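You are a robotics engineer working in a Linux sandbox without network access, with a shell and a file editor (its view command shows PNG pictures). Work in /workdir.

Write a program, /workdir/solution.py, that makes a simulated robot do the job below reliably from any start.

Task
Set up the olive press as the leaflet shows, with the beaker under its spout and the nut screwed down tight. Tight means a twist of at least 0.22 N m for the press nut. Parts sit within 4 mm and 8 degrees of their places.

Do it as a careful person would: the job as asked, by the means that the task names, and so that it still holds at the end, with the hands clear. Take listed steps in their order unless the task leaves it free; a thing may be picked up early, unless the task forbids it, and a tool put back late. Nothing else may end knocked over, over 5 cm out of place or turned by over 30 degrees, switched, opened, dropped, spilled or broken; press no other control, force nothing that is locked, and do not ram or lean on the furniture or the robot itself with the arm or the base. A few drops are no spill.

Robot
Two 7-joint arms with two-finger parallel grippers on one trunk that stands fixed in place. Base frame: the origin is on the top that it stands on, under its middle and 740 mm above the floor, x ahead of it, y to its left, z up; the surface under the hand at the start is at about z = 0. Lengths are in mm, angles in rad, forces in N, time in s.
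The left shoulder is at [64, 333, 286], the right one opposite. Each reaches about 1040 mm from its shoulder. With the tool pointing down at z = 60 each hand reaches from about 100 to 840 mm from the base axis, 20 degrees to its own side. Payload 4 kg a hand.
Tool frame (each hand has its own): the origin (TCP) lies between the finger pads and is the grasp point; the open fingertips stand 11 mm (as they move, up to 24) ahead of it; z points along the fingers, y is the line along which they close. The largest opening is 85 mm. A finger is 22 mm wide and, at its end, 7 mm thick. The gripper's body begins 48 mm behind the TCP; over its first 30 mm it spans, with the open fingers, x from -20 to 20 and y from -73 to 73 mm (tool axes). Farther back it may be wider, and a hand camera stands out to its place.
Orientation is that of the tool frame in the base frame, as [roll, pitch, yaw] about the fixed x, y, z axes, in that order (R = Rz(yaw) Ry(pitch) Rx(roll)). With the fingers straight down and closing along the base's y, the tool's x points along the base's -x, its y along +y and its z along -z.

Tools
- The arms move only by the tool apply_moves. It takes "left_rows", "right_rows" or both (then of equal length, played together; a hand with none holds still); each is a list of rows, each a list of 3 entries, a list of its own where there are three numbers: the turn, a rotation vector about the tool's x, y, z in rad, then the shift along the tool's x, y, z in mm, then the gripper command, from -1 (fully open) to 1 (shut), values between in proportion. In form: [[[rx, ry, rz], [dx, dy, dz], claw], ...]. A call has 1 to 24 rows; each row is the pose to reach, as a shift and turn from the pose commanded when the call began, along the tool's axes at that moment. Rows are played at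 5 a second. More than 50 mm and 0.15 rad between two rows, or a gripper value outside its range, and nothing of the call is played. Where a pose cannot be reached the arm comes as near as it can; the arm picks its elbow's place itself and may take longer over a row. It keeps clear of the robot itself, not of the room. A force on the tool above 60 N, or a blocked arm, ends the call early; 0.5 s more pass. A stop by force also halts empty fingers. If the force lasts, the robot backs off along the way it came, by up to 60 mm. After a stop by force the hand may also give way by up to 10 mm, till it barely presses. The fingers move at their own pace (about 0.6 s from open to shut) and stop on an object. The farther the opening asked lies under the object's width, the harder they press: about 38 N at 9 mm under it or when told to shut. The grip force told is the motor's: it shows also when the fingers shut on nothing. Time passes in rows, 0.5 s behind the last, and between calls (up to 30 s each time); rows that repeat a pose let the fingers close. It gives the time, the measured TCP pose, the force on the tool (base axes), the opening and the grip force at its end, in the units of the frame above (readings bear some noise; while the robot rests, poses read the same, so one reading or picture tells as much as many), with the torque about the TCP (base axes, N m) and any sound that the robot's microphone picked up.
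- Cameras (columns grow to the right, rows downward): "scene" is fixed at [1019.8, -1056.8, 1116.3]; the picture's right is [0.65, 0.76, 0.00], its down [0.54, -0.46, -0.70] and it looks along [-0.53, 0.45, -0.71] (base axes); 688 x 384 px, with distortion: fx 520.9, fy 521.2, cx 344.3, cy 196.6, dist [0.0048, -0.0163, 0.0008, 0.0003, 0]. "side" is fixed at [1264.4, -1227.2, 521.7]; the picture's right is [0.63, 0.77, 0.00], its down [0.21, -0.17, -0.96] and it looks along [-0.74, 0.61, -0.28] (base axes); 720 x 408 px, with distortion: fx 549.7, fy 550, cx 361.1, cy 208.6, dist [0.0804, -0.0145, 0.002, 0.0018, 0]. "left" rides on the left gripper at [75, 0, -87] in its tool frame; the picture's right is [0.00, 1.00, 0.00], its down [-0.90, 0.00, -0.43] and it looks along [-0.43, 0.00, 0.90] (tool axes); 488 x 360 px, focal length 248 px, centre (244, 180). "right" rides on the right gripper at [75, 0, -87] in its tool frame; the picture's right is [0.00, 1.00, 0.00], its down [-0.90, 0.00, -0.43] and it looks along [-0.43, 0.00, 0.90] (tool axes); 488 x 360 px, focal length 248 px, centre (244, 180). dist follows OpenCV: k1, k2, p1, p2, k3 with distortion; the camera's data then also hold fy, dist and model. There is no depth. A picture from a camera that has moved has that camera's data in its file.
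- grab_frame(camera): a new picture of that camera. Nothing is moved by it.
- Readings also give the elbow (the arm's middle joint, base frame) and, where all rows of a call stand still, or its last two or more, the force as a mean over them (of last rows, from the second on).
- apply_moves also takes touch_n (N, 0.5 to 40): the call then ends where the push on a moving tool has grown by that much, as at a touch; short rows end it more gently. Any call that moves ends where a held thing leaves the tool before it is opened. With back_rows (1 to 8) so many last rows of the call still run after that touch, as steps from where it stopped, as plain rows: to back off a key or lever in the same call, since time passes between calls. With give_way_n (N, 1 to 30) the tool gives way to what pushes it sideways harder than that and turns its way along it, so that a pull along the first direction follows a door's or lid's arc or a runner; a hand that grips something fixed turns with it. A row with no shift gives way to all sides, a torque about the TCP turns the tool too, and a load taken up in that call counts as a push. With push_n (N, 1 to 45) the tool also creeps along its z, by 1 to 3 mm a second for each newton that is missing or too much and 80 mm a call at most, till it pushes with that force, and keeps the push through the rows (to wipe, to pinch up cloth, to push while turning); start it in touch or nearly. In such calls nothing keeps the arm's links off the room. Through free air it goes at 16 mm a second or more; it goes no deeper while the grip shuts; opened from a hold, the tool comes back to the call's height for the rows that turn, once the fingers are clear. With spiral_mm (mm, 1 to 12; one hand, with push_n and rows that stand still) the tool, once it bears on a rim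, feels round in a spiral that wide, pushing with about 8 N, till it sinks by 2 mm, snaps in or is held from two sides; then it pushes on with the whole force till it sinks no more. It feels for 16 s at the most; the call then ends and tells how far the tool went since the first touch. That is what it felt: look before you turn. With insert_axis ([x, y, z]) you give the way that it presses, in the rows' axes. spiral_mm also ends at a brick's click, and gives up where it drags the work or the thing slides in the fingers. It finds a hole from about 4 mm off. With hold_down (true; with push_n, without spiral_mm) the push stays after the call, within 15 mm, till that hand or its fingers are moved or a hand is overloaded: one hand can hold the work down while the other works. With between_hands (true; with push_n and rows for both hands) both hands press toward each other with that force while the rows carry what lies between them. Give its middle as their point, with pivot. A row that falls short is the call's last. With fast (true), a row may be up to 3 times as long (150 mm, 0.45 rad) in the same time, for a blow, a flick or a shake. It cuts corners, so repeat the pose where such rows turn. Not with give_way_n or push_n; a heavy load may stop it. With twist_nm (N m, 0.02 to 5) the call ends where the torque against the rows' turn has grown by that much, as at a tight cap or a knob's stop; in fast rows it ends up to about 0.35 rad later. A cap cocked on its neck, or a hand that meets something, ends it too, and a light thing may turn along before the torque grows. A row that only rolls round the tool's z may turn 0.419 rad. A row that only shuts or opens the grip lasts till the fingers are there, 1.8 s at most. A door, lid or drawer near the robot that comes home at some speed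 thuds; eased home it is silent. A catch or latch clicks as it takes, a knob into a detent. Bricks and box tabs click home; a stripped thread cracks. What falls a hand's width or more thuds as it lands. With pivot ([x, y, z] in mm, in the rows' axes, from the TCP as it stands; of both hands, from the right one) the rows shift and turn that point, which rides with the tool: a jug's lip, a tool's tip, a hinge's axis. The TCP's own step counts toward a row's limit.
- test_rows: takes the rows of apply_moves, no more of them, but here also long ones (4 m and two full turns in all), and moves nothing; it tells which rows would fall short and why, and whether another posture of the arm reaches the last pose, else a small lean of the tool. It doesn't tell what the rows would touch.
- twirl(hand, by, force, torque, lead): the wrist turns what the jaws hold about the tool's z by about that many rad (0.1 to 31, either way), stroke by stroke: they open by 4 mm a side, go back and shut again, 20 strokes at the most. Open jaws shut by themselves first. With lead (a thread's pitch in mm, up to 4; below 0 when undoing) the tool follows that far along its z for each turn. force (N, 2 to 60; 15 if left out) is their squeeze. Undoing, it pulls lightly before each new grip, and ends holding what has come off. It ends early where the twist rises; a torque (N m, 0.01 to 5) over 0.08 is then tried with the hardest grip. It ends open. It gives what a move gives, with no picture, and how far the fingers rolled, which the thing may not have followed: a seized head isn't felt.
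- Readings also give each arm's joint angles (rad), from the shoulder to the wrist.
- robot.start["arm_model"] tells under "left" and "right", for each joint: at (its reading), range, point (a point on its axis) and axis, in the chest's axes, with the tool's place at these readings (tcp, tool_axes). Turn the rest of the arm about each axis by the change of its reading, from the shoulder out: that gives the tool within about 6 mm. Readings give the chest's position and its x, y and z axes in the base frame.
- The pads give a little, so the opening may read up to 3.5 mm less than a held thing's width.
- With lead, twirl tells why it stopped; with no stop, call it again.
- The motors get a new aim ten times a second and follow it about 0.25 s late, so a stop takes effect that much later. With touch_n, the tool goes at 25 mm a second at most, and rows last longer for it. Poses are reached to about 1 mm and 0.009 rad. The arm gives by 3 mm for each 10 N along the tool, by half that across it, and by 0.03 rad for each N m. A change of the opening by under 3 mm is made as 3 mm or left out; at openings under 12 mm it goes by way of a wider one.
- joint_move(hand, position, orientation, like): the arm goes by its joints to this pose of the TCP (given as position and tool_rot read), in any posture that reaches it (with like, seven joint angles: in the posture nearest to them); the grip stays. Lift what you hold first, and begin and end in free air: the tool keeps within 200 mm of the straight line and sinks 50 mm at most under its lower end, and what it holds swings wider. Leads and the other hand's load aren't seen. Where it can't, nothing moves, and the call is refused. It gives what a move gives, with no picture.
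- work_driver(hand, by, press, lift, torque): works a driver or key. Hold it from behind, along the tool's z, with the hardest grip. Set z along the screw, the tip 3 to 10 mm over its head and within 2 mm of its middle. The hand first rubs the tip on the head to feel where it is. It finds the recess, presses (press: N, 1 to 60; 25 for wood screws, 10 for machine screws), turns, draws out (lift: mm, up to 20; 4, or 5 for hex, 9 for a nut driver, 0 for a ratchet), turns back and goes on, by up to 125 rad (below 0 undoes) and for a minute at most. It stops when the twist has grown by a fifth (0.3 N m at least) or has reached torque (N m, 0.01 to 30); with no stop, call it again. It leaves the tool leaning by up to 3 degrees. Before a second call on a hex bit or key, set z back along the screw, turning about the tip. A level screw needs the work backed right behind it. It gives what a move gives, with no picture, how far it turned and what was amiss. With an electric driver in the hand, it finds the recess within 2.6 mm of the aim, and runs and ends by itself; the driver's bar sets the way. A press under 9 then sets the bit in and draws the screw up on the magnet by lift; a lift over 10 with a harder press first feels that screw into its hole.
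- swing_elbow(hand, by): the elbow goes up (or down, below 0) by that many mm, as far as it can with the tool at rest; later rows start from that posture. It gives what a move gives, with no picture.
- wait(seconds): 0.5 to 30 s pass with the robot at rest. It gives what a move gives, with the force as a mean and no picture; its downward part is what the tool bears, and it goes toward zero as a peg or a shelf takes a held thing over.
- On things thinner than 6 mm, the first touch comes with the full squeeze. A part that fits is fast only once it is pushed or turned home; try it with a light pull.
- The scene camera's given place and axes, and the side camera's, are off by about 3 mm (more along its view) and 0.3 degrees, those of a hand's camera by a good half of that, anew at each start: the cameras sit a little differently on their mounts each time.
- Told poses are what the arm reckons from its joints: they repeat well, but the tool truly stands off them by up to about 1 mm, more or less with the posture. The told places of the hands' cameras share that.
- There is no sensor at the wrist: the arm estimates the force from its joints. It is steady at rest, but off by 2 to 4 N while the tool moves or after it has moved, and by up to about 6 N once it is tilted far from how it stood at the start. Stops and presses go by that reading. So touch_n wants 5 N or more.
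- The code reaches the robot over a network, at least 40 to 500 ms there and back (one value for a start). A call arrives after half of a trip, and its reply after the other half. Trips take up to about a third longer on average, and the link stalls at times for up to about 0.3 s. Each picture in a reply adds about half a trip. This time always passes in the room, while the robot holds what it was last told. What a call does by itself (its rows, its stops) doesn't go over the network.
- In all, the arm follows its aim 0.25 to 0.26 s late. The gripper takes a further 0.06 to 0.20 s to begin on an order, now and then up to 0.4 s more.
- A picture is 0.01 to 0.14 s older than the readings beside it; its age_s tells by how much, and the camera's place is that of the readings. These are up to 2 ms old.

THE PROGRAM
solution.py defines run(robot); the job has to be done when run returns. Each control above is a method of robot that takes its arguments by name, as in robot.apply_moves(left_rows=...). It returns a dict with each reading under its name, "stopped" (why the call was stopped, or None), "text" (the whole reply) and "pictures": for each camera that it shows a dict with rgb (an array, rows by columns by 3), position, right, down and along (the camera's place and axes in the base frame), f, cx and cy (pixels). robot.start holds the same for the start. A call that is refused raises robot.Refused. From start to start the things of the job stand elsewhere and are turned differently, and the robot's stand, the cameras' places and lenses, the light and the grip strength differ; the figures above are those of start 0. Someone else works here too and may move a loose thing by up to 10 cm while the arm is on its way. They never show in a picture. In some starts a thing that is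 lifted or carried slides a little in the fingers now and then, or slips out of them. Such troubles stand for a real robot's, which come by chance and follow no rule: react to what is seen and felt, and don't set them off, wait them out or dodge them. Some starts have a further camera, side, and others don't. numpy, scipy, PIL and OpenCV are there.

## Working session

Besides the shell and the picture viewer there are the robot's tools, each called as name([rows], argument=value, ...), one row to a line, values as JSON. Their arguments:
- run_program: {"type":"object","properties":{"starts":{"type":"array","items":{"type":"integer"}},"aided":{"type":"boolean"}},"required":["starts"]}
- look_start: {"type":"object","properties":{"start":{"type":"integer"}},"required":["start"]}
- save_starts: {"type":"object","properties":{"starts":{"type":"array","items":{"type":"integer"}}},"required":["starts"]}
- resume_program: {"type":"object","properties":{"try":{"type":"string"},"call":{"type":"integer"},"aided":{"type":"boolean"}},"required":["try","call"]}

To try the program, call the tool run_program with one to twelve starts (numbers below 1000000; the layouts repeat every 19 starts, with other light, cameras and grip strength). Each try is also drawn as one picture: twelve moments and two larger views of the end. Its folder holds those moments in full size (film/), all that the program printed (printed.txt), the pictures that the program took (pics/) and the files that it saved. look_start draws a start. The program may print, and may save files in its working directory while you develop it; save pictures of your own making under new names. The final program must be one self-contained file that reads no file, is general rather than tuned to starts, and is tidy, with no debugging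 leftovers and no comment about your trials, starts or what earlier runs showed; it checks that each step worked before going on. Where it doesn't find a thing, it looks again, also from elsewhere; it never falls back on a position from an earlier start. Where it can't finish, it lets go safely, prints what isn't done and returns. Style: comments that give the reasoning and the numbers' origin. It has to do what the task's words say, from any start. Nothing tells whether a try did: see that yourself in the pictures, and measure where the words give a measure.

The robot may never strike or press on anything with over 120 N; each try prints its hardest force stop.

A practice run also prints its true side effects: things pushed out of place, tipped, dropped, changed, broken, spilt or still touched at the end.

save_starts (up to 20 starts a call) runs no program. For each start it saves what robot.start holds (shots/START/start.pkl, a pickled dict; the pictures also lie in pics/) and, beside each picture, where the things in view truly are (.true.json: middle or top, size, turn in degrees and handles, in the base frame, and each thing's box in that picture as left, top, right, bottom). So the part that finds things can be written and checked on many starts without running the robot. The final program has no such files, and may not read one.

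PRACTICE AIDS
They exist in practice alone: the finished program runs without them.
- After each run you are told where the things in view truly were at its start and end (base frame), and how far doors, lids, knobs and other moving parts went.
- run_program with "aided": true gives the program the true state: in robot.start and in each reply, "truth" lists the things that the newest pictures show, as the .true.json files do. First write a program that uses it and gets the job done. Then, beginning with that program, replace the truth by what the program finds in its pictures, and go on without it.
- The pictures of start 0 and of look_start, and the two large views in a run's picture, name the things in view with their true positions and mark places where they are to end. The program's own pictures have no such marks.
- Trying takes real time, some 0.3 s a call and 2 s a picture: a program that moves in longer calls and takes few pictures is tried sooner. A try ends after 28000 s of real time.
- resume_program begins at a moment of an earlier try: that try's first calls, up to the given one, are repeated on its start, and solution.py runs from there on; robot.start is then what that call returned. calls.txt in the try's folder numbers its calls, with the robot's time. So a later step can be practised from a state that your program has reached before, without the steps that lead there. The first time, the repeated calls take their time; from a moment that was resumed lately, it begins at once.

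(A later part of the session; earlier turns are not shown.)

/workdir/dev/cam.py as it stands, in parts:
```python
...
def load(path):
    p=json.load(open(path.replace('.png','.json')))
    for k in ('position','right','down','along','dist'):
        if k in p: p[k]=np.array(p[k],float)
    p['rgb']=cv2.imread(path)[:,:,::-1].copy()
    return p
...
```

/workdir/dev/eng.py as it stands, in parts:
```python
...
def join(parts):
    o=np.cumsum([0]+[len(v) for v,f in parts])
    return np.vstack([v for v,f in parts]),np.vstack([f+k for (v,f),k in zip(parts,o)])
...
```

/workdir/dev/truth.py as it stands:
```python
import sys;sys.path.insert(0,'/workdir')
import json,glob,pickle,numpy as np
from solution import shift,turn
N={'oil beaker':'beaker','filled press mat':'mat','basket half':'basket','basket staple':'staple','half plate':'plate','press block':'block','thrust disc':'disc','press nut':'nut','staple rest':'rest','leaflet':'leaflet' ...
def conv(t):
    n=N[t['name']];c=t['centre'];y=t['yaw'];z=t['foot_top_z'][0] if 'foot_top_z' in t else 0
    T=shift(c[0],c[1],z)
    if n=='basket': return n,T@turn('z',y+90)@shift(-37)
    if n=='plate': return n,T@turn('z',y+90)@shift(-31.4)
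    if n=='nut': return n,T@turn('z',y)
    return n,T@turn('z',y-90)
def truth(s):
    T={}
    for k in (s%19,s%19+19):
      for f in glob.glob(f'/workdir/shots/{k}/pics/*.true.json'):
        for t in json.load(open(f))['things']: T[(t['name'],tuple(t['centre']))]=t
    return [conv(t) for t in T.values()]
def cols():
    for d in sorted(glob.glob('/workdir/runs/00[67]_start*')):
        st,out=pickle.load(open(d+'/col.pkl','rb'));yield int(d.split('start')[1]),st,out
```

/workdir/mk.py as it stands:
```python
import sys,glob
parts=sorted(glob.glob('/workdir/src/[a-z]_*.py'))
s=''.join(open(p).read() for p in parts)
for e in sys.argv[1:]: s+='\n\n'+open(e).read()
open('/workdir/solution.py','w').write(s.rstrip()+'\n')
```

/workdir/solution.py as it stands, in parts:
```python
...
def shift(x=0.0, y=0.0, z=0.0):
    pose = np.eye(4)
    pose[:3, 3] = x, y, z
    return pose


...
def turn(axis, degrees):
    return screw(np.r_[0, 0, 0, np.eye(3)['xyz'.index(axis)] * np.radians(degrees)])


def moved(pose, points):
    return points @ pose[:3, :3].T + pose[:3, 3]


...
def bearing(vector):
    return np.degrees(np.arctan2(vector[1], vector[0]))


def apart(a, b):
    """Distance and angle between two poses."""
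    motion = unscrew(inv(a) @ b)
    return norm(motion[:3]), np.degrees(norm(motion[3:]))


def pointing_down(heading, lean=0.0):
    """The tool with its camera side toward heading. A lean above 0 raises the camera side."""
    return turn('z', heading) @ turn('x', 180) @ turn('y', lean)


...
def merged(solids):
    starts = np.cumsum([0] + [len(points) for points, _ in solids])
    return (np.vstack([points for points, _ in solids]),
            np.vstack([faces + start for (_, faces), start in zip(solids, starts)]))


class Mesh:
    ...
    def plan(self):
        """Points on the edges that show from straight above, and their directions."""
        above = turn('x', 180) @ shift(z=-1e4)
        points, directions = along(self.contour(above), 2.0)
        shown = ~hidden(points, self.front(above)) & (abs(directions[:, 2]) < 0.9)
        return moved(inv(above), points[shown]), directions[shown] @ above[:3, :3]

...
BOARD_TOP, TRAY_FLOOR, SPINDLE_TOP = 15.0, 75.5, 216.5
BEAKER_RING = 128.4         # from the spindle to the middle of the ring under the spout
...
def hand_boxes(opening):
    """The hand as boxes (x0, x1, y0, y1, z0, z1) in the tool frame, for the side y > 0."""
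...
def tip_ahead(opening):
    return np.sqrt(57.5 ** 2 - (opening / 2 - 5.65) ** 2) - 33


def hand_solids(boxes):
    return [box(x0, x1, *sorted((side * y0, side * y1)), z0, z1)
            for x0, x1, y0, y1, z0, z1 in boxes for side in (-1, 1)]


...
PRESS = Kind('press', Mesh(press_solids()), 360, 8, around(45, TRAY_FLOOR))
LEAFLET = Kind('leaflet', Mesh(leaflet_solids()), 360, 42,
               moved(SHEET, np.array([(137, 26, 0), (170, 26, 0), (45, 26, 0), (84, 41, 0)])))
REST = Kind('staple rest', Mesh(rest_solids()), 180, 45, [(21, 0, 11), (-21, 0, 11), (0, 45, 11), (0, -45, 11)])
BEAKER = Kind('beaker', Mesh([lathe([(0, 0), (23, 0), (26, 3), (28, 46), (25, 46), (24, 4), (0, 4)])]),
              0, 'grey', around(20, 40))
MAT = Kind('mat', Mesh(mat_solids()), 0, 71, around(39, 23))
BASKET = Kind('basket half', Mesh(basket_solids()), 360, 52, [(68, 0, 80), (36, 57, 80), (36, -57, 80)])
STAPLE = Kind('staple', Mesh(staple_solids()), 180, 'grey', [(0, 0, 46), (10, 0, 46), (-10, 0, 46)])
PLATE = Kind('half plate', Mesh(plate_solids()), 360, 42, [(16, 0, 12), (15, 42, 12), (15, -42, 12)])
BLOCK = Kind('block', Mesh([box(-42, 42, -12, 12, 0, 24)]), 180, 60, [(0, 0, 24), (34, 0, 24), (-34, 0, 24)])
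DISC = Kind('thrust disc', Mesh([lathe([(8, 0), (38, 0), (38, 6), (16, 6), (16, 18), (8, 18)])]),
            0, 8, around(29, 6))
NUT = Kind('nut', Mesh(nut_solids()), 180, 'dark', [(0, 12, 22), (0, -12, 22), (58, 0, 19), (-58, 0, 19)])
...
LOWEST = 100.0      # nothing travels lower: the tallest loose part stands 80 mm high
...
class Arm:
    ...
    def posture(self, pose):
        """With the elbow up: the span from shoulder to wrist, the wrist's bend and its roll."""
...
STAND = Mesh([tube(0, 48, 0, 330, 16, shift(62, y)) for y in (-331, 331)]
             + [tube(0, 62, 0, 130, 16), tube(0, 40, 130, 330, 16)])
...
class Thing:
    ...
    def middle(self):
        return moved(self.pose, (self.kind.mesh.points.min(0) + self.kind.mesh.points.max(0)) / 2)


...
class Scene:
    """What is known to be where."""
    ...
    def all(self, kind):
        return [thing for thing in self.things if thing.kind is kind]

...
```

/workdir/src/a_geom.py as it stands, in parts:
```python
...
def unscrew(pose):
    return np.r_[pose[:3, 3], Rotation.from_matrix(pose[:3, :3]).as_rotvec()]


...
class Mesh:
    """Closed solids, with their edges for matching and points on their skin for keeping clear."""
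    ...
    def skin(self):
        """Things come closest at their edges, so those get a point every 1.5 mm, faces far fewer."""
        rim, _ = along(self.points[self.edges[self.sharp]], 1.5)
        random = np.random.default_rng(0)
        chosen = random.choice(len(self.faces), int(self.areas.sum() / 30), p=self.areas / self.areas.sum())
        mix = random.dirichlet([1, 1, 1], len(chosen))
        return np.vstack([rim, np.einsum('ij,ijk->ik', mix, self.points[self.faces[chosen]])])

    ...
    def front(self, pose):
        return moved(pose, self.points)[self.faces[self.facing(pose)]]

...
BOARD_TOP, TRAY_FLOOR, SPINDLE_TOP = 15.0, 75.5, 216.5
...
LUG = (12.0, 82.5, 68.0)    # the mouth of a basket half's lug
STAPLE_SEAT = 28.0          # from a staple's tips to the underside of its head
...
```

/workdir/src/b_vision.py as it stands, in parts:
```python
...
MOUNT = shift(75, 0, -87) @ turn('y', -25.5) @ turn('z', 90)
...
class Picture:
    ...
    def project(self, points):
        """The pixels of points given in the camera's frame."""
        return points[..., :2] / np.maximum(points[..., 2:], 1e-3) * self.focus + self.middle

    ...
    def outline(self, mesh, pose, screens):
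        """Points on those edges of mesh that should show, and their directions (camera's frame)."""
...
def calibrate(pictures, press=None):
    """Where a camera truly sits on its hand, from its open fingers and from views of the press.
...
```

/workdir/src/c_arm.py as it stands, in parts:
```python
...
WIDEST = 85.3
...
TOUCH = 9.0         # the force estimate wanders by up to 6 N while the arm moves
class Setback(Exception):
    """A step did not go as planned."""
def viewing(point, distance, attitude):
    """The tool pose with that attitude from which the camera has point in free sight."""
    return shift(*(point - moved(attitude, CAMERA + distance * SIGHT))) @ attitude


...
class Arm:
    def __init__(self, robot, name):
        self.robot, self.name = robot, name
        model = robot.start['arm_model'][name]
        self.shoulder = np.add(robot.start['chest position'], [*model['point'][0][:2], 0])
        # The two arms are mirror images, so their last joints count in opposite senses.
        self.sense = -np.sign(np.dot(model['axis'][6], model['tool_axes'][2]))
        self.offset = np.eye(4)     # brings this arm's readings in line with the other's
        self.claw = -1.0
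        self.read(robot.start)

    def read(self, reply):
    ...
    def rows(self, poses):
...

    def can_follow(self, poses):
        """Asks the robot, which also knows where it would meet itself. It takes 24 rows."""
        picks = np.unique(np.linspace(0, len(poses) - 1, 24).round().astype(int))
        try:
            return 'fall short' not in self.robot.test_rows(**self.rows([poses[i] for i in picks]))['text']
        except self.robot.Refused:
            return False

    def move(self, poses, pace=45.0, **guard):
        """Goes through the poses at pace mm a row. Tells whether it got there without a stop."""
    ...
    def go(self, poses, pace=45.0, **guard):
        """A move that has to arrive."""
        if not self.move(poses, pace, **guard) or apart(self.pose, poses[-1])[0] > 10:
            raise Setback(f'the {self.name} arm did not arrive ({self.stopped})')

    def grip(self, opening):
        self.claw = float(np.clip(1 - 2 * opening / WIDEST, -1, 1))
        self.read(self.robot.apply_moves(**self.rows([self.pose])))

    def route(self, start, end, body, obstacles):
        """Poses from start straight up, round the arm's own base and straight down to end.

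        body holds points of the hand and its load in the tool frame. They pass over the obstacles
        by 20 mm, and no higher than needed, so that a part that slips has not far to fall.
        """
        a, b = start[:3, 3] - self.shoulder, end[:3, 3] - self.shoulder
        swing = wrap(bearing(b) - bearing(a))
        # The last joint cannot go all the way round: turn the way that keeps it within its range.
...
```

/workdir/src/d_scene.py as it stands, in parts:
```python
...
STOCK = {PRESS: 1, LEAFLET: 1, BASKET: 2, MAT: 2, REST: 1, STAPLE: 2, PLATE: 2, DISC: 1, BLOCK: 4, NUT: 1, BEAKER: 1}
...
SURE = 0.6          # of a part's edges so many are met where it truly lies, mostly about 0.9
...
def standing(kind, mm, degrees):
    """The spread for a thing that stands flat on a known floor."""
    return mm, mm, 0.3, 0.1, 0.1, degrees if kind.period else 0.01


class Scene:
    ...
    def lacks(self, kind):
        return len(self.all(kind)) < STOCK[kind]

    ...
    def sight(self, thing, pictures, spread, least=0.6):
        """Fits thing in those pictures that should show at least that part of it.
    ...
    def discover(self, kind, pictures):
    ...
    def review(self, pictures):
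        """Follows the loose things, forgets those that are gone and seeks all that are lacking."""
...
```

```bash
cd /workdir; cat > src/e_grasp.py <<'E'
# ----------------------------------------------------------------------------------------- grasps

@dataclass(eq=False)
class Grasp:
    tool: np.ndarray    # in the part's frame
    width: float
    slack: float        # how far each finger stands off the part on the way in
    cost: float

    @property
    def opening(self):
        return self.width + 2 * self.slack

    @property
    def release(self):
        return max(self.width + 5, 14)      # the gripper does not go straight to less than 12 mm


def pinch(place, heading, lean, width, slack=7.0, cost=0.0):
    """A grasp with the ends of the pads over place, and their lowest corner at its height."""
    rise = 11 * (np.cos(np.radians(lean)) + abs(np.sin(np.radians(lean))))
    tool = place @ shift(z=rise) @ pointing_down(heading, lean) @ shift(z=11 - tip_ahead(width))
    return Grasp(tool, width, slack, cost + abs(lean) / 60)


# A hand that stands upright beside the spindle meets it with its links, so most grasps lean.
GRASPS = {
    BEAKER: [pinch(shift(z=24), 0, lean, 56) for lean in (0, 20)],
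    # A pad 22 mm wide bears on its corners in the mat's hole, 17 mm from the middle.
    MAT: [pinch(shift(37, 0, 10), heading, 45, 40, slack=4.5) for heading in (-90, 90)],
    # The inner finger has to stay above the mats, which end 34 mm under the rim.
    BASKET: [pinch(turn('z', 19.4 * stave) @ shift(67.7, 0, 55), heading, lean, 7.5, cost=0.6 * abs(stave))
             for stave in range(-2, 3) for heading in (-90, 90) for lean in (20, 32, 45)],
    STAPLE: [pinch(shift(0, y, 32), 90, lean, 34, slack=6) for y in (-3, 0, 3) for lean in (-15, 0, 15, 30)],
    PLATE: [pinch(shift(x, 0, 15), heading, lean, 7.2) for x in (37, 40) for heading in (0, 180) for lean in (0, 12)],
    BLOCK: [pinch(shift(x, 0, 10), 0, lean, 24, slack=6, cost=abs(x) / 12)
            for x in (-24, -18, -12, 12, 18, 24) for lean in (-15, 15, 30, 42)],
    DISC: [pinch(shift(z=8), 0, 0, 32)],
    NUT: [pinch(shift(z=4), 0, 0, 34)],
}


def alike(kind, pose):
    """The poses in which kind looks just as it does at pose."""
    return [pose @ turn('z', angle) for angle in np.arange(0, 360, kind.period or 15)]


def room(tool, opening, cloud):
    """The least distance from the hand to the points or the table, below 0 where they enter it."""
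    boxes = hand_boxes(opening)
    points = moved(inv(tool), cloud)
    points[:, 1] = abs(points[:, 1])
    points = points[(abs(points[:, 0]) < 115) & (points[:, 1] < 90) & (points[:, 2] < 40)]
    beyond = np.maximum(boxes[:, None, ::2] - points, points - boxes[:, None, 1::2])
    distances = norm(np.maximum(beyond, 0), axis=2) + np.minimum(beyond.max(2), 0)
    # The table's height is known far better than the place of anything on it.
    return min(distances.min(initial=20), 3 * moved(tool, merged(hand_solids(boxes))[0])[:, 2].min())


@dataclass(eq=False)
class Plan:
    arm: Arm
    thing: Thing
    grasp: Grasp
    spin: np.ndarray    # which of the thing's like poses the grasp counts from
    goal: np.ndarray
    merit: float

    @property
    def pick(self):
        return self.thing.pose @ self.spin @ self.grasp.tool

    @property
    def place(self):
        return self.goal @ self.grasp.tool


def plans(scene, arms, things, goals):
    """The ways to bring one of the things to one of the goals, best first.

    goals(grasp, arm) gives the poses that would do for the part.
    """
    kind, found = things[0].kind, []

    def near(thing, pose):
        cloud = scene.cloud(thing)
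        return cloud[norm(cloud[:, :2] - pose[:2, 3], axis=1) < 280]

    def best(arm, grasp, poses, rise, merit):
        eases = [min(arm.ease(shift(z=z) @ pose @ grasp.tool) for z in (0, rise)) for pose in poses]
        rated = [(merit(pose @ grasp.tool) + min(ease, 25) / 10, i)
                 for i, (pose, ease) in enumerate(zip(poses, eases)) if ease > 2]
        return [(value, poses[i]) for value, i in sorted(rated, reverse=True)[:2]]

    for thing in things:
        here, there = near(thing, thing.pose), near(thing, scene.all(PRESS)[0].pose)
        for arm, grasp in itertools.product(arms, GRASPS[kind]):
            ends = goals(grasp, arm)
            places = best(arm, grasp, ends, max([SPINDLE_TOP + 25 - end[2, 3] for end in ends], default=0),
                          lambda tool: min(room(tool, grasp.release, there), 5))
            picks = places and best(arm, grasp, alike(kind, thing.pose), LOWEST,
                                    lambda tool: np.interp(room(tool, grasp.opening, here), [-30, 3, 12], [-30, 3, 6]))
            found += [Plan(arm, thing, grasp, inv(thing.pose) @ start, goal, a + b - grasp.cost)
                      for (a, start), (b, goal) in itertools.product(picks, places)]
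    return sorted(found, key=lambda plan: -plan.merit)


E
python3 mk.py; cat > dev/t_plan.py <<'E'
from truth import *
from solution import *
import time,types
np.set_printoptions(suppress=True,precision=1,linewidth=170)
K=dict(beaker=BEAKER,mat=MAT,basket=BASKET,plate=PLATE,block=BLOCK,disc=DISC,nut=NUT,rest=REST,leaflet=LEAFLET,press=PRESS,staple=STAPLE)
for s in map(int,sys.argv[1:]):
    st=pickle.load(open(f'/workdir/shots/{s}/start.pkl','rb'));rb=types.SimpleNamespace(start=st);arms=[Arm(rb,'right'),Arm(rb,'left')]
    sc=Scene()
    for n,T in truth(s):
        T=T@shift(98) if n=='leaflet' else T
        if not any(t.kind is K[n] and apart(t.pose,T)[0]<5 for t in sc.things): sc.things.append(Thing(K[n],T))
    rest=[t for t in sc.things if t.kind is MAT]
    P=shift(245,-350 if min(t.pose[1,3] for t in sc.all(BLOCK))<-165 else -300);sc.things.append(Thing(PRESS,P))
    F=TRAY_FLOOR
    steps=[(BEAKER,shift(BEAKER_RING,0,15)),(MAT,shift(z=F)),(MAT,shift(z=F+23)),(BASKET,shift(z=F)@turn('z',180)),(BASKET,shift(z=F)),(STAPLE,shift(0,82.5,F+40)),(STAPLE,shift(0,-82.5,F+40)),
      (PLATE,shift(z=F+46)@turn('z',180)),(PLATE,shift(z=F+46)),(BLOCK,shift(0,31,F+58)),(BLOCK,shift(0,-31,F+58)),(BLOCK,shift(-31,0,F+82)@turn('z',90)),(BLOCK,shift(31,0,F+82)@turn('z',90)),(DISC,shift(z=F+106)),(NUT,shift(z=216))]
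    line=[];t0=time.time()
    for k,g in steps:
        th=[t for t in sc.all(k) if t.loose]
        if not th: line.append('none');continue
        goals=lambda grasp,arm:[q@shift(9) if k is MAT else q for q in (alike(k,P@g) if k is not NUT else alike(DISC,P@g))]
        pl=plans(sc,arms,th,goals)[0];c=sc.cloud(pl.thing);G=pl.grasp
        lean=np.degrees(np.arcsin(G.tool[2,0]))
        line.append('%s:%s l%d c%.1f r%.0f/%.1f e%d/%d'%(k.name[-5:],pl.arm.name[0],round(lean),G.cost-abs(lean)/60,room(pl.pick,G.opening,c),room(pl.place,G.release,c),pl.arm.ease(pl.pick),pl.arm.ease(pl.place)))
        pl.thing.pose=P@g;pl.thing.loose=False
    print(s,P[1,3],'%.0fs'%(time.time()-t0),' | '.join(line))
E
cd dev; export OMP_NUM_THREADS=1; (python3 t_plan.py 1 2 3 > /tmp/a.txt & python3 t_plan.py 8 9 18 > /tmp/b.txt; wait); cat /tmp/a.txt /tmp/b.txt
```

```text
1 -300.0 5s eaker:r l20 c0.0 r20/12.6 e26/5 | mat:l l45 c-0.0 r12/4.3 e8/34 | mat:r l45 c-0.0 r20/3.8 e31/4 |  half:l l32 c1.2 r20/9.0 e12/34 |  half:r l20 c0.6 r20/9.8 e6/24 | taple:r l-15 c0.0 r10/3.5 e31/26 | taple:r l-15 c0.0 r9/3.5 e26/15 | plate:l l12 c0.0 r20/8.8 e29/20 | plate:r l0 c0.0 r20/11.1 e34/14 | block:r l-15 c1.5 r20/0.2 e30/31 | block:r l-15 c1.5 r20/0.3 e37/30 | block:l l15 c2.0 r20/7.8 e23/39 | block:r l-15 c2.0 r5/7.1 e29/26 |  disc:r l0 c0.0 r20/8.5 e19/17 | nut:r l0 c0.0 r18/14.9 e31/25
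2 -300.0 5s eaker:r l20 c0.0 r20/12.6 e26/5 | mat:l l45 c-0.0 r20/4.3 e8/34 | mat:r l45 c-0.0 r20/3.8 e28/4 |  half:l l20 c1.2 r20/9.2 e24/39 |  half:r l20 c0.0 r20/9.2 e3/27 | taple:r l-15 c0.0 r9/3.5 e30/26 | taple:r l-15 c0.0 r9/3.5 e25/15 | plate:l l0 c0.0 r20/11.1 e36/16 | plate:r l0 c0.0 r20/11.1 e32/14 | block:r l-15 c1.5 r18/0.2 e31/31 | block:r l-15 c1.5 r4/0.3 e39/30 | block:l l15 c2.0 r4/7.8 e18/40 | block:r l-15 c2.0 r20/7.1 e38/26 |  disc:r l0 c0.0 r20/8.5 e19/17 | nut:r l0 c0.0 r18/14.9 e27/25
3 -300.0 4s eaker:r l0 c0.0 r20/12.5 e18/10 | mat:l l45 c-0.0 r20/3.8 e11/41 | mat:r l45 c-0.0 r20/3.8 e29/4 |  half:l l32 c1.2 r18/9.0 e19/34 |  half:r l20 c1.2 r20/8.7 e7/15 | taple:r l-15 c0.0 r9/3.5 e30/26 | taple:r l-15 c0.0 r9/3.5 e35/15 | plate:l l12 c0.0 r20/8.8 e25/20 | plate:r l0 c0.0 r20/11.1 e33/14 | block:r l-15 c1.5 r20/0.2 e31/31 | block:r l-15 c1.5 r20/0.3 e42/30 | block:l l15 c2.0 r20/7.8 e23/40 | block:r l-15 c2.0 r20/7.1 e24/26 |  disc:r l0 c0.0 r20/8.5 e17/17 | nut:r l0 c0.0 r18/14.9 e20/25Traceback (most recent call last):
  File "/workdir/dev/t_plan.py", line 22, in <module>
    pl=plans(sc,arms,th,goals)[0];c=sc.cloud(pl.thing);G=pl.grasp
       ~~~~~~~~~~~~~~~~~~~~~~~^^^
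IndexError: list index out of range
```

```bash
cd /workdir/dev; cat > t_e.py <<'E'
from truth import *
from solution import *
import types
np.set_printoptions(suppress=True,precision=0,linewidth=170)
st=pickle.load(open(f'/workdir/shots/8/start.pkl','rb'));rb=types.SimpleNamespace(start=st);R=Arm(rb,'right')
print(R.shoulder,np.round(st['arm_model']['right']['range'],2).tolist())
for y in (-300,-350):
  for g in GRASPS[MAT][:1]:
    for q in alike(MAT,shift(245,y,75.5)):
        T=q@shift(9)@g.tool
        print(y,round(bearing(q[:,0])),np.array(R.posture(T)),np.array(R.posture(shift(z=165)@T)),round(R.ease(T)),round(R.ease(shift(z=165)@T)))
E
python3 t_e.py
```

```text
[  60. -330.  286.] [[-3.05, 3.05], [-2.2, 2.2], [-3.05, 3.05], [0.03, 2.53], [-3.05, 3.05], [-2.04, 2.04], [-3.05, 3.05]]
-300 0 [ 349.   60. -166.] [ 403.   87. -149.] 2 19
-300 15 [ 315.   55. -168.] [ 375.   84. -146.] 0 22
-300 30 [ 277.   50. -171.] [ 343.   80. -143.] -3 25
-300 45 [ 235.   46. -179.] [ 310.   78. -140.] -11 20
-300 60 [189.  42. 169.] [ 277.   76. -137.] -20 9
-300 75 [142.  40. 146.] [ 248.   77. -134.] -36 -1
-300 90 [97. 52. 90.] [ 225.   84. -133.] -51 -8
-300 105 [65. 25. 92.] [ 213.  101. -150.] -62 -12
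-300 120 [ 70.  18. -71.] [215. 103. 161.] -60 -12
-300 135 [107.  36. -76.] [230.  92. 148.] -48 -7
-300 150 [ 153.   33. -156.] [254.  87. 149.] -32 1
-300 165 [ 200.   41. -174.] [285.  86. 152.] -17 12
-300 180 [245.  48. 178.] [318.  87. 155.] -10 13
-300 -165 [287.  54. 174.] [351.  89. 158.] -6 10
-300 -150 [324.  59. 173.] [382.  92. 162.] -5 6
-300 -135 [356.  64. 174.] [410.  94. 167.] -6 1
-300 -120 [382.  67. 175.] [433.  97. 171.] -7 -3
-300 -105 [402.  70. 178.] [450.  98. 176.] -10 -8
-300 -90 [ 415.   72. -179.] [ 462.   99. -178.] -11 -10
-300 -75 [ 421.   72. -176.] [ 467.   99. -173.] -8 -5
-300 -60 [ 420.   72. -172.] [ 467.   99. -167.] -4 1
-300 -45 [ 412.   70. -170.] [ 460.   97. -162.] -2 6
-300 -30 [ 398.   67. -167.] [ 446.   94. -157.] 1 11
-300 -15 [ 376.   64. -166.] [ 428.   91. -153.] 2 15
-350 0 [ 313.   55. -168.] [ 374.   84. -146.] 0 22
-350 15 [ 275.   50. -172.] [ 342.   80. -143.] -4 25
-350 30 [ 233.   45. -179.] [ 309.   78. -140.] -11 20
-350 45 [187.  42. 168.] [ 276.   76. -137.] -21 9
-350 60 [141.  40. 145.] [ 247.   78. -134.] -36 -1
-350 75 [96. 51. 89.] [ 225.   84. -134.] -51 -8
-350 90 [66. 24. 90.] [ 213.  102. -152.] -61 -12
-350 105 [ 72.  18. -69.] [215. 103. 161.] -59 -12
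-350 120 [109.  32. -85.] [230.  92. 149.] -47 -7
-350 135 [ 154.   33. -157.] [255.  87. 149.] -32 2
-350 150 [ 201.   41. -175.] [286.  86. 152.] -16 12
-350 165 [246.  48. 178.] [319.  87. 155.] -10 13
-350 180 [287.  54. 174.] [351.  89. 159.] -6 9
-350 -165 [324.  59. 173.] [382.  92. 162.] -5 6
-350 -150 [355.  64. 174.] [409.  94. 167.] -6 1
-350 -135 [381.  67. 176.] [432.  97. 171.] -8 -3
-350 -120 [401.  70. 178.] [449.  98. 177.] -10 -9
-350 -105 [ 414.   72. -179.] [ 461.   99. -178.] -11 -10
-350 -90 [ 420.   72. -176.] [ 466.   99. -173.] -8 -5
-350 -75 [ 419.   72. -172.] [ 465.   98. -167.] -4 1
-350 -60 [ 411.   70. -170.] [ 458.   97. -162.] -2 6
-350 -45 [ 396.   67. -167.] [ 445.   94. -157.] 1 11
-350 -30 [ 374.   64. -166.] [ 426.   91. -153.] 2 15
-350 -15 [ 347.   59. -166.] [ 402.   87. -149.] 2 19
```

```bash
cd /workdir/dev; cat > t_e.py <<'E'
from truth import *
from solution import *
np.set_printoptions(suppress=True,precision=1,linewidth=170)
F=TRAY_FLOOR
sc=Scene();sc.things=[Thing(PRESS,np.eye(4)),Thing(BEAKER,shift(BEAKER_RING,0,15))]
c=sc.cloud()[len(STAND.skin):]
print('mat')
for lean in (-52,-45,-38,-30,30,38,45,52):
    g=pinch(shift(37,0,10),-90,lean,40)
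    print(lean,np.array([room(shift(d,0,F)@g.tool,45,c) for d in (5,7,9,11)]),room(g.tool,49,c[:0]).round(1))
for k,g in [(BASKET,shift(z=F)@turn('z',180)),(BASKET,shift(z=F)),(STAPLE,shift(0,82.5,F+40)),(STAPLE,shift(0,-82.5,F+40)),(PLATE,shift(z=F+46)@turn('z',180)),(PLATE,shift(z=F+46))]: sc.things.append(Thing(k,g))
c=sc.cloud()[len(STAND.skin):]
for z in (10,12,14):
  for lean in (-35,-25,-15,0,15,25,35,45):
    print(z,lean,np.array([max(room(shift(0,31,F+58)@pinch(shift(s*x,0,z),0,lean,24).tool,28,c) for s in (-1,1)) for x in (10,12,14,16,18,21,24)]))
E
python3 t_e.py
```

```text
mat
-52 [-0.2  1.8  3.8  3.9] 20.0
-45 [-0.2  1.8  3.8  4. ] 20.0
-38 [-0.3  1.4  1.4  1.4] 20.0
-30 [-2.6 -2.6 -2.6 -2.6] 20.0
30 [-1.6 -1.6 -1.6 -1.6] 20.0
38 [-0.2  1.8  2.5  2.5] 20.0
45 [-0.2  1.8  3.8  4. ] 20.0
52 [-0.2  1.8  3.8  4. ] 20.0
10 -35 [ 0.1  1.2  2.   2.5  1.4  0.2 -0.9]
10 -25 [ 0.1  1.2  2.2  2.4  1.   0.  -0.9]
10 -15 [-2.4 -1.  -1.   0.6  0.5 -0.1 -0.9]
10 0 [-7.9 -6.4 -4.8 -4.4 -4.2 -2.  -1. ]
10 15 [-3.3 -1.5  0.5  2.3  0.5  0.  -1.1]
10 25 [ 1.1  1.9  2.8  2.5  1.   0.3 -1.1]
10 35 [ 1.4  2.6  2.9  2.6  1.4  0.4 -0.9]
10 45 [ 1.8  3.   2.8  2.4  1.4  0.3 -1. ]
12 -35 [ 0.1  0.6  1.3  2.5  2.3  0.8 -0.1]
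12 -25 [-0.1  0.7  1.6  2.7  1.8  0.7 -0.7]
12 -15 [-2.9 -1.  -1.   0.1  1.2  0.2 -0.8]
12 0 [-8.4 -6.7 -5.4 -4.4 -4.2 -2.  -1. ]
12 15 [-3.3 -2.  -0.1  1.9  1.1  0.5 -0.9]
12 25 [ 1.1  1.5  3.   2.6  1.8  0.5 -0.4]
12 35 [ 1.1  1.7  3.1  2.7  2.4  0.8 -0.3]
12 45 [ 1.   1.8  3.   2.8  2.4  0.9 -0.3]
14 -35 [0.1 0.1 1.1 2.7 2.7 1.6 0.9]
14 -25 [-0.9  0.1  1.2  2.3  2.6  1.2  1. ]
14 -15 [-3.2 -1.5 -1.  -0.5  1.5  1.   0.9]
14 0 [-8.7 -7.4 -5.6 -4.4 -4.2 -2.   0.1]
14 15 [-3.3 -2.5 -0.6  1.4  2.   1.1  1. ]
14 25 [0.2 1.2 2.2 2.9 2.7 1.2 1. ]
14 35 [-0.   1.2  2.1  3.   2.7  1.5  0.8]
14 45 [-0.4  1.2  1.8  3.1  2.8  1.8  0.6]
```

```bash
cd /workdir; python3 - <<'E'
p='src/e_grasp.py';s=open(p).read()
s=s.replace("max(self.width + 5, 14)","max(self.width + 4, 14)")
s=s.replace("MAT: [pinch(shift(37, 0, 10), heading, 45, 40, slack=4.5) for heading in (-90, 90)],",
 "MAT: [pinch(shift(37, 0, 10), heading, lean, 40, slack=4.5, cost=float(lean < 0))\n          for heading in (-90, 90) for lean in (-45, 45)],")
s=s.replace("""    BLOCK: [pinch(shift(x, 0, 10), 0, lean, 24, slack=6, cost=abs(x) / 12)
            for x in (-24, -18, -12, 12, 18, 24) for lean in (-15, 15, 30, 42)],""","""    # Off the block's middle, the inner finger finds room between the spindle and a plate's fin.
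    BLOCK: [pinch(shift(x, 0, 12), 0, lean, 24, slack=6) for x in (-15.5, 15.5) for lean in (-25, 25, 38)],""")
s=s.replace("merit(pose @ grasp.tool) + min(ease, 25) / 10, i)","merit(pose @ grasp.tool) + np.interp(ease, [2, 12, 25], [0, 2.5, 3]), i)")
open(p,'w').write(s)
p='src/c_arm.py';s=open(p).read()
s=s.replace("""        self.claw = -1.0
""","""        self.mount = MOUNT
        self.claw = -1.0
""")
s=s.replace('''    def can_follow(self, poses):
        """Asks the robot, which also knows where it would meet itself. It takes 24 rows."""
        picks = np.unique(np.linspace(0, len(poses) - 1, 24).round().astype(int))
        try:
            return 'fall short' not in self.robot.test_rows(**self.rows([poses[i] for i in picks]))['text']
''','''    def can_follow(self, *legs):
        """Asks the robot, which also knows where it would meet itself. It takes 24 rows."""
        poses = [leg[i] for leg in legs
                 for i in np.unique(np.linspace(0, len(leg) - 1, 24 // len(legs)).round().astype(int))]
        try:
            return 'fall short' not in self.robot.test_rows(**self.rows(poses))['text']
''')
s=s.replace('''    def route(self''','''    def picture(self):
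        self.read(self.robot.wait(seconds=0.5))     # the arm settles by up to 1.4 mm after a move
        shot = self.robot.grab_frame(camera=self.name)['pictures'][self.name]
        return Picture(shot, self.pose, self.mount, self.opening)

    def route(self''')
open(p,'w').write(s)
E
cat > src/f_job.py <<'E'
# -------------------------------------------------------------------------------------------- job

# Seen from 400 mm, these points cover the table: each with the arm that looks and its lean.
SURVEY = [('left', 280, 120, 0), ('left', 380, -80, 0), ('left', 180, -80, 0), ('right', 350, -420, 0),
          ('right', 380, -680, 0), ('right', 180, -680, 0)]
PARKED = {'left': shift(350, 330, 400) @ pointing_down(0), 'right': shift(350, -740, 400) @ pointing_down(-55)}
HAND_POINTS = Mesh(hand_solids(hand_boxes(WIDEST)[[0, 2, 4, 6, 8, 9, 10]])).skin[::25]
MAT_ASIDE = 9.0     # so far off the middle a mat leaves room for a finger beside the spindle
TIGHT = 0.35        # N m: well above the 0.22 asked for, as the torque is only an estimate
PITCH = 4.0


class Job:
    def __init__(self, robot):
        self.robot, self.scene = robot, Scene()
        self.arms = {name: Arm(robot, name) for name in ('right', 'left')}
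        self.load = None    # the thing in the fingers and its pose in the tool frame

    @property
    def press(self):
        return self.scene.all(PRESS)[0].pose

    # ---------------------------------------------------------------------------- getting about

    def route(self, arm, start, end, load=None):
        thing, held = load or (None, None)
        body = HAND_POINTS if load is None else np.vstack([HAND_POINTS, moved(held, thing.kind.mesh.skin[::12])])
        return arm.route(start, end, body, self.scene.cloud(thing)[::6])

    def make_way(self, arm):
        for other in self.arms.values():
            if other is not arm and apart(other.pose, PARKED[other.name])[0] > 20:
                other.go(self.route(other, other.pose, PARKED[other.name]))

    def view(self, arm, point, distance, heading=0, lean=0):
        """A picture of point, or None if the arm cannot get there. heading counts from its reach."""
        self.make_way(arm)
        attitude = pointing_down(bearing(point - arm.shoulder) + heading, lean)
        path = self.route(arm, arm.pose, viewing(point, distance, attitude))
        if arm.can_follow(path):
            arm.go(path)
            return arm.picture()

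    # ---------------------------------------------------------------------------------- looking

    def prepare(self):
        """Finds the press, and learns from it and from the fingers how each camera sits."""
        for arm in self.arms.values():
            arm.grip(WIDEST)
            arm.mount = calibrate([arm.picture()])[0]
        for name, x, y, lean in SURVEY[3:] + SURVEY[:3]:
            picture = self.view(self.arms[name], np.array([x, y, 0.0]), 400, lean=lean)
            self.scene.discover(PRESS, [picture] if picture else [])
            if not self.scene.lacks(PRESS):
                break
        else:
            raise Setback('the press was not found')
        press, = self.scene.all(PRESS)
        # Errors of the mount turn with the hand, so views from all round tell them from the press's.
        views = {'right': [(-120, 0), (0, 0), (120, 0)], 'left': [(130, -15), (0, 25), (-130, -15)]}
        for name, arm in self.arms.items():
            pictures = [self.view(arm, moved(press.pose, np.array([20, 0, TRAY_FLOOR])), 330, *view) for view in views[name]]
            mount, seen, share = calibrate([picture for picture in pictures if picture], press.pose)
            if share < SURE:
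                raise Setback(f'the {name} camera did not make out the press')
            if name == 'right':
                press.pose = shift(*seen[:2, 3]) @ turn('z', bearing(seen[:, 0]))
            arm.mount, arm.offset = mount, shift(*(press.pose - seen)[:3, 3])
            arm.pose = arm.offset @ arm.pose

    def survey(self):
        pictures = [self.view(self.arms[name], np.array([x, y, 0.0]), 400, lean=lean) for name, x, y, lean in SURVEY]
        pictures.append(self.view(self.arms['right'], np.array([100, -640, 80.0]), 340, 75, -15))
        self.scene.review([picture for picture in pictures if picture])

    def lacking(self):
        return [kind for kind in STOCK if kind is not LEAFLET and self.scene.lacks(kind)]

    def search(self, arm, point):
        """Looks for what has gone: round point first, and then all over the table."""
        for x, y in (0, 0), (40, 90), (40, -90):
            picture = self.lacking() and self.view(arm, point * [1, 1, 0] + [x, y, 0], 380)
            if picture:
                self.scene.review([picture])
        if self.lacking():
            self.survey()

    # ------------------------------------------------------------------------- picking and placing

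    def choose(self, things, goals):
        for plan in plans(self.scene, self.arms.values(), things, goals)[:30]:
            arm = plan.arm
            self.make_way(arm)
            load = plan.thing, inv(plan.pick) @ plan.thing.pose
            if arm.can_follow(self.route(arm, arm.pose, plan.pick), self.route(arm, plan.pick, plan.place, load)):
                return plan
        raise Setback(f'no arm can bring the {things[0].kind.name} to its place')

    def reach(self, kind, goals):
        """Brings an open hand over a loose part of that kind, and makes sure that it is still there."""
        for _ in range(6):
            things = [thing for thing in self.scene.all(kind) if thing.loose]
            if not things:
                raise Setback(f'no {kind.name} was found')
            plan = self.choose(things, goals)
            arm, thing = plan.arm, plan.thing
            arm.go(self.route(arm, arm.pose, plan.pick)[:-1])
            known, planned = list(self.scene.things), thing.pose
            self.scene.review([arm.picture()])
            if self.scene.things == known and apart(thing.pose, planned)[0] < 6:
                return plan
            self.search(arm, planned[:3, 3])
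        raise Setback(f'the {kind.name} did not stay in sight')

    def take(self, plan):
        arm, thing, grasp = plan.arm, plan.thing, plan.grasp
        arm.grip(grasp.opening)
        top = moved(thing.pose, thing.kind.mesh.points)[:, 2].max()
        arm.go([shift(z=min(arm.pose[2, 3] - plan.pick[2, 3], 45)) @ plan.pick])
        arm.go([plan.pick], pace=4, touch_n=TOUCH)
        arm.grip(0)
        self.load = thing, inv(plan.pick) @ thing.pose @ plan.spin
        thing.loose = False
        arm.go([shift(z=30) @ arm.pose], pace=6)
        self.check_load(plan)

    def check_load(self, plan):
        """Measures how the part sits in the fingers. Returns the tool pose that puts it in its place."""
        arm, (thing, held) = plan.arm, self.load
        picture = arm.picture()
        if abs(arm.opening - plan.grasp.width) > 5:
            raise Setback(f'the {thing.kind.name} is not in the fingers')
        # The pads fix it across; it may slide along them and swing between them.
        pivot = arm.pose @ shift(z=tip_ahead(arm.opening) - 8)
        thing.pose, share, _ = match(thing.kind.mesh, arm.pose @ held, [picture], (2, 0.5, 2, 1, 3, 1.5),
                                     self.scene.others(thing), pivot)
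        self.load = thing, inv(arm.pose) @ thing.pose
        return plan.goal @ inv(self.load[1])

    def carry(self, plan):
        arm = plan.arm
        # The beaker goes down beyond the spout, which overhangs its place by 13 mm.
        outside = shift(*22 * self.press[:3, 0]) if plan.thing.kind is BEAKER else np.eye(4)
        arm.go(self.route(arm, arm.pose, outside @ plan.goal @ inv(self.load[1]), self.load)[:-1], pace=30)
        tool = self.check_load(plan)
        arm.go([shift(z=arm.pose[2, 3] - tool[2, 3]) @ outside @ tool], pace=10)
        arm.go([shift(z=4) @ outside @ tool, shift(z=4) @ tool], pace=4, touch_n=TOUCH)
        return self.check_load(plan)

    def set_down(self, plan, tool):
        arm, thing = plan.arm, plan.thing
        arm.go([shift(z=3) @ tool], pace=2, touch_n=TOUCH)
        arm.move([shift(z=-3) @ tool], pace=0.8, touch_n=TOUCH)
        if arm.pose[2, 3] > tool[2, 3] + 2.5:
            raise Setback(f'the {thing.kind.name} caught on something')
        self.let_go(plan)

    def let_go(self, plan):
        arm, thing = plan.arm, plan.thing
        arm.grip(plan.grasp.release)
        thing.pose, self.load = plan.goal, None
        arm.go([shift(z=32) @ arm.pose], pace=5)
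        arm.go(self.route(arm, arm.pose, arm.pose)[:1], pace=15)
        arm.grip(WIDEST)

    def inspect(self, arm, thing):
        thing.pose, share = self.scene.sight(thing, [arm.picture()], standing(thing.kind, 2, 2), 0.2)
        return share

    def centre_mat(self, arm, mat, goal):
        """Pushes the mat home with the edges of both fingers, which leave it no way to roll off."""
        gap = 24
        reach = np.sqrt(57 ** 2 - (gap / 2) ** 2)
        way = (mat.pose - goal)[:3, 3]
        aside = shift(*goal[:3, 3]) @ turn('z', bearing(way))
        options = [aside @ shift(reach, 0, 11) @ pointing_down(heading, lean) @ shift(11 if heading == 0 else -11, 0, -tip_ahead(gap))
                   for heading, lean in ((0, 0), (0, -15), (180, 15), (180, 30))]
        cloud = self.scene.cloud(mat)
        end = max(options, key=lambda tool: min(room(tool, gap, cloud), 4) + min(arm.ease(tool), 15) / 3)
        start = shift(*aside[:3, 0] * (norm(way[:2]) + 5)) @ end
        arm.go(self.route(arm, arm.pose, start)[:-1])
        arm.grip(gap)
        arm.go([shift(z=25) @ start], pace=15)
        arm.go([start], pace=4, touch_n=TOUCH)
        arm.move([end], pace=1.5, touch_n=12)
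        arm.go([start, shift(z=30) @ start], pace=6)
        arm.go(self.route(arm, arm.pose, arm.pose)[:1], pace=15)
        arm.grip(WIDEST)
        mat.pose = goal

    def fit_part(self, kind, goal):
        def goals(grasp, arm):
            return [pose @ shift(MAT_ASIDE if kind is MAT else 0) for pose in alike(kind, goal)]

        plan = self.reach(kind, goals)
        self.take(plan)
        self.set_down(plan, self.carry(plan))
        self.inspect(plan.arm, plan.thing)
        if kind is MAT:
            self.centre_mat(plan.arm, plan.thing, goal)
            self.inspect(plan.arm, plan.thing)
        return plan.thing

    def steps(self):
        """The leaflet's steps in their order: each part, and its place in the frame of the press."""
        yield BEAKER, shift(BEAKER_RING, 0, BOARD_TOP)
        floor = shift(z=TRAY_FLOOR)
        yield from ((MAT, floor @ shift(z=z)) for z in (0, 23))
        yield from ((BASKET, floor @ turn('z', angle)) for angle in (180, 0))
        yield from ((STAPLE, floor @ shift(0, y, LUG[2] - STAPLE_SEAT)) for y in (LUG[1], -LUG[1]))
        yield from ((PLATE, floor @ shift(z=46) @ turn('z', angle)) for angle in (180, 0))
        for z, angle in (58, 0), (82, 90):
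            yield from ((BLOCK, floor @ turn('z', angle) @ shift(0, y, z)) for y in (31, -31))
        yield DISC, floor @ shift(z=106)


E
cat > dev/hooks.py <<'E'
# ---- development hooks
import pickle,time,traceback,sys as _sys
np.set_printoptions(suppress=True,precision=1,linewidth=200)
_log=open('log.txt','w');_n=[0];CALLS=[0];CLOCK=[0]
def log(*a): print('[%d %.0fs]'%(CALLS[0],CLOCK[0]),*a,file=_log,flush=True)
def P6(T): u=unscrew(T);return np.r_[u[:3],np.degrees(u[3:])]
class Spy:
    def __init__(s,r): s.r=r;s.start=r.start;s.Refused=r.Refused
    def __getattr__(s,n):
        def f(**k):
            CALLS[0]+=1
            try: out=getattr(s.r,n)(**k)
            except s.r.Refused as e: log('REFUSED',n,str(e)[:200]);raise
            CLOCK[0]=out.get('clock',CLOCK[0])
            if n=='test_rows' and 'fall short' in out['text']: log('  test:',out['text'][:260].replace('\n',' '))
            if n in('apply_moves','twirl'):
                a='left' if 'left_rows' in k or k.get('hand')=='left' else 'right'
                g={x:y for x,y in k.items() if not x.endswith('_rows')}
                snd=[l for l in out['text'].split('\n') if 'sound' in l.lower() or 'heard' in l.lower()]
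                if out['stopped'] or snd or VERBOSE or len(k.get(a+'_rows',[]))==1:
                    log('   ',a[0],len(k.get(a+'_rows',[])),g or '',np.array(out[a+'_position']),'F',np.array(out[a+'_wrist_force']),'Mz',out[a+'_moment'][2],'w',out[a+'_gripper_width'],out[a+'_grip_force'],out['stopped'] or '',*snd)
            return out
        return f
VERBOSE=False
def overlay(p,items,name):
    im=cv2.resize(p.rgb[:,:,::-1],None,fx=2,fy=2,interpolation=cv2.INTER_CUBIC);im=((im/255.)**.75*255).astype(np.uint8).copy()
    for mesh,T,others in items:
        e=inv(p.eye);pts,_=p.outline(mesh,e@T,[m.front(e@w) for m,w in others])
        for u,v in p.project(pts)[::2]: cv2.circle(im,(int((2*u+.5)*16),int((2*v+.5)*16)),12,(0,255,0),-1,cv2.LINE_AA,4)
    cv2.imwrite('o%03d_%s.jpg'%(CALLS[0],name.replace(' ','_')),im)
_pic=Arm.picture;LAST=[None]
def _picture(s): LAST[0]=_pic(s);return LAST[0]
Arm.picture=_picture
_match=match;LASTFIT=[None]
def match(*a,**k): LASTFIT[0]=_match(*a,**k);return LASTFIT[0]
def hook(cls,name,after):
    f=getattr(cls,name)
    def g(s,*a,**k): r=f(s,*a,**k);after(s,r,*a,**k);return r
    setattr(cls,name,g)
def _ch(j,p,*a):
    c=j.scene.cloud(p.thing);log('plan',p.thing.kind.name,p.arm.name,'at',p.thing.pose[:3,3],'lean',round(np.degrees(np.arcsin(p.grasp.tool[2,0]))),'room %.1f/%.1f ease %d/%d'%(room(p.pick,p.grasp.opening,c),room(p.place,p.grasp.release,c),p.arm.ease(p.pick),p.arm.ease(p.place)))
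hook(Job,'choose',_ch)
def _cl(j,r,p,*a,**k):
    if j.load is None: return
    log('  held',P6(j.load[1]@p.grasp.tool),'share %.2f n %d'%LASTFIT[0][1:],'w',p.arm.opening);overlay(LAST[0],[(p.thing.kind.mesh,p.thing.pose,j.scene.others(p.thing))],'held')
hook(Job,'check_load',_cl)
def _in(j,r,arm,t,*a,**k):
    log('  inspect',t.kind.name,(inv(j.press)@t.pose)[:3,3],'yaw %.1f'%bearing((inv(j.press)@t.pose)[:,0]),'share',r and np.round(r,2));overlay(LAST[0],[(t.kind.mesh,t.pose,j.scene.others(t))],'insp')
hook(Job,'inspect',_in)
_rev=Scene.review
def _review(s,P):
    b={t:t.pose for t in s.things};_rev(s,P)
    log('  review',len(P),'gone',[(t.kind.name,b[t][:2,3].round().tolist()) for t in b if t not in s.things],'new',[(t.kind.name,t.pose[:2,3].round().tolist()) for t in s.things if t not in b],'moved',[(t.kind.name,round(apart(t.pose,b[t])[0],1)) for t in s.things if t in b and apart(t.pose,b[t])[0]>1.5],'lacks',[k.name for k in STOCK if s.lacks(k)])
    if len(P)==1: overlay(P[0],[(t.kind.mesh,t.pose,s.others(t)) for t in s.things],'rev')
Scene.review=_review
hook(Job,'prepare',lambda j,r:log('press',P6(j.press),[(a.offset[:3,3],P6(inv(MOUNT)@a.mount)) for a in j.arms.values()]))
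KINDS={k.name:k for k in STOCK}
def save(j,i):
    pickle.dump(dict(i=i,calls=CALLS[0],things=[(t.kind.name,t.pose,t.loose) for t in j.scene.things],arms={n:(a.mount,a.offset,a.claw) for n,a in j.arms.items()}),open('state%02d.pkl'%i,'wb'));log('STATE',i)
def restore(j,d):
    j.scene.things=[Thing(KINDS[n],np.array(T),l) for n,T,l in d['things']];CALLS[0]=d['calls']
    for n,a in j.arms.items():
        a.mount,a.offset,a.claw=d['arms'][n];a.read(j.robot.start)
    return d['i']
E
cat > dev/x_run.py <<'E'
def run(robot):
    j=Job(Spy(robot))
    try:
        j.prepare();j.survey();save(j,0)
        for i,(k,g) in enumerate(j.steps()):
            j.fit_part(k,j.press@g);save(j,i+1)
    except Exception as e:
        log(traceback.format_exc());print('FAIL',repr(e))
E
python3 mk.py dev/hooks.py dev/x_run.py; python3 -c "import solution"; rm -f log.txt; cd dev; python3 t_plan.py 8 9 18; rm -f log.txt
```

```text
Traceback (most recent call last):
  File "/workdir/dev/t_plan.py", line 22, in <module>
    pl=plans(sc,arms,th,goals)[0];c=sc.cloud(pl.thing);G=pl.grasp
       ~~~~~~~~~~~~~~~~~~~~~~~^^^
IndexError: list index out of range
```

```bash
cd /workdir/dev; sed -i 's/        pl=plans(sc,arms,th,goals)\[0\];c=/        pl=plans(sc,arms,th,goals)\n        if not pl: line.append("NOPLAN "+k.name+str(th[0].pose[:2,3]));th[0].pose=P@g;th[0].loose=False;continue\n        pl=pl[0];c=/' t_plan.py; python3 t_plan.py 8 9 18; rm -f log.txt
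```

```text
8 -350.0 3s eaker:r l0 c0.0 r20/12.5 e18/10 | mat:r l-45 c1.0 r20/4.8 e41/41 | mat:r l-45 c1.0 r20/4.3 e32/41 |  half:l l32 c0.6 r20/9.3 e16/21 |  half:r l20 c1.2 r20/8.7 e11/22 | taple:r l-15 c0.0 r9/3.2 e35/17 | taple:r l0 c0.0 r8/4.4 e12/12 | NOPLAN half plate[ 482.4 -159.5] | plate:r l0 c0.0 r20/11.1 e21/13 | block:r l-25 c0.0 r14/2.6 e39/42 | block:r l-25 c0.0 r19/2.5 e31/43 | block:r l-25 c0.0 r13/3.2 e40/16 | block:r l-25 c0.0 r20/3.0 e45/28 |  disc:r l0 c0.0 r20/8.4 e29/17 | nut:r l0 c0.0 r18/14.4 e22/25
9 -350.0 3s eaker:r l0 c0.0 r20/12.5 e20/10 | mat:r l-45 c1.0 r20/4.8 e39/41 | mat:r l-45 c1.0 r20/4.3 e33/41 |  half:l l20 c1.2 r8/9.2 e3/37 |  half:r l20 c1.2 r20/8.7 e9/22 | taple:r l0 c0.0 r20/4.4 e19/8 | taple:r l0 c0.0 r20/4.4 e15/12 | NOPLAN half plate[ 492.2 -130.7] | plate:r l0 c0.0 r20/11.1 e31/14 | block:r l-25 c0.0 r18/2.6 e47/42 | block:r l-25 c0.0 r20/2.5 e37/43 | block:l l25 c0.0 r16/2.1 e22/28 | block:l l25 c0.0 r20/3.1 e17/32 |  disc:r l0 c0.0 r20/8.4 e24/17 | nut:r l0 c0.0 r18/14.4 e21/25
18 -350.0 3s eaker:r l0 c0.0 r20/12.5 e23/10 | mat:r l-45 c1.0 r20/4.8 e41/41 | mat:r l-45 c1.0 r20/4.3 e28/41 |  half:r l20 c1.2 r20/9.2 e9/4 |  half:l l20 c1.2 r20/9.1 e24/33 | taple:r l-15 c0.0 r10/3.2 e36/17 | taple:r l0 c0.0 r8/4.4 e14/12 | NOPLAN half plate[ 462.4 -134.1] | plate:r l0 c0.0 r20/11.1 e30/14 | block:r l-25 c0.0 r20/2.6 e44/42 | block:r l-25 c0.0 r20/2.5 e44/43 | block:r l-25 c0.0 r10/3.2 e45/16 | block:l l25 c0.0 r20/3.1 e29/32 |  disc:r l0 c0.0 r20/8.4 e27/17 | nut:r l0 c0.0 r18/14.4 e13/25
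```

```bash
cd /workdir; sed -i 's/for x in (37, 40) for heading in (0, 180) for lean in (0, 12)\]/for x in (37, 41) for heading in (0, 180) for lean in (-11, 0, 11)]/' src/e_grasp.py; python3 mk.py; cd dev; (python3 t_plan.py 0 1 2 3 4 5 6 7 8 9 > /tmp/a.txt & python3 t_plan.py 10 11 12 13 14 15 16 17 18 > /tmp/b.txt; wait); cat /tmp/a.txt /tmp/b.txt | python3 -c "
import sys,re
for l in sys.stdin:
    parts=l.strip().split(' | ');out=[]
    for p in parts:
        m=re.search(r'r(-?\d+)/(-?[\d.]+) e(-?\d+)/(-?\d+)',p)
        if not m or int(m[1])<6 or float(m[2])<2.4 or min(int(m[3]),int(m[4]))<8: out.append(p)
    print(l[:9],out)
"; cd ..; python3 mk.py dev/hooks.py dev/x_run.py
```

```text
0 -300.0  [' half:r l20 c0.6 r20/9.8 e7/24', 'block:l l25 c0.0 r12/2.1 e30/24']
1 -300.0  [' half:r l20 c0.6 r20/9.8 e6/24', 'block:l l25 c0.0 r20/2.1 e20/24']
2 -300.0  ['block:l l25 c0.0 r4/2.1 e21/24']
3 -300.0  [' half:r l20 c1.2 r20/8.7 e7/15', 'block:r l-25 c0.0 r20/2.1 e46/18']
4 -300.0  [' half:r l20 c0.6 r20/9.8 e6/24', 'block:l l25 c0.0 r11/2.1 e16/24']
5 -300.0  [' half:r l20 c0.6 r20/9.8 e7/24', 'block:l l25 c0.0 r20/2.1 e21/24']
6 -300.0  [' half:r l20 c0.6 r20/9.8 e6/24', 'block:r l-25 c0.0 r11/2.1 e49/18']
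7 -300.0  [' half:r l20 c0.6 r20/9.8 e4/24', 'block:l l25 c0.0 r12/2.1 e21/24']
8 -350.0  ['plate:r l-11 c0.0 r20/2.1 e35/8']
9 -350.0  [' half:l l20 c1.2 r8/9.2 e3/37', 'plate:r l-11 c0.0 r20/2.1 e38/8', 'block:l l25 c0.0 r16/2.1 e22/28']
10 -300.0 [' half:r l20 c0.6 r20/9.8 e7/24', 'block:r l-25 c0.0 r9/2.1 e44/18']
11 -300.0 [' half:r l20 c0.6 r20/9.8 e3/24', 'block:l l25 c0.0 r3/2.1 e20/24']
12 -300.0 [' half:r l20 c1.2 r20/8.5 e16/5', ' half:r l20 c0.6 r20/9.8 e7/24', 'block:r l-25 c0.0 r10/2.1 e49/18']
13 -300.0 ['block:l l25 c0.0 r15/2.1 e21/24']
14 -300.0 [' half:r l20 c0.6 r20/9.8 e5/24', 'block:r l-25 c0.0 r20/2.1 e43/18']
15 -300.0 [' half:r l20 c0.0 r20/9.2 e3/27', 'block:r l-25 c0.0 r20/2.1 e48/18']
16 -300.0 ['block:l l25 c0.0 r9/2.1 e21/24']
17 -300.0 [' half:r l20 c0.6 r20/9.8 e5/24', 'block:l l25 c0.0 r9/2.1 e13/24']
18 -350.0 [' half:r l20 c1.2 r20/9.2 e9/4', 'plate:r l-11 c0.0 r20/2.1 e34/8']
```

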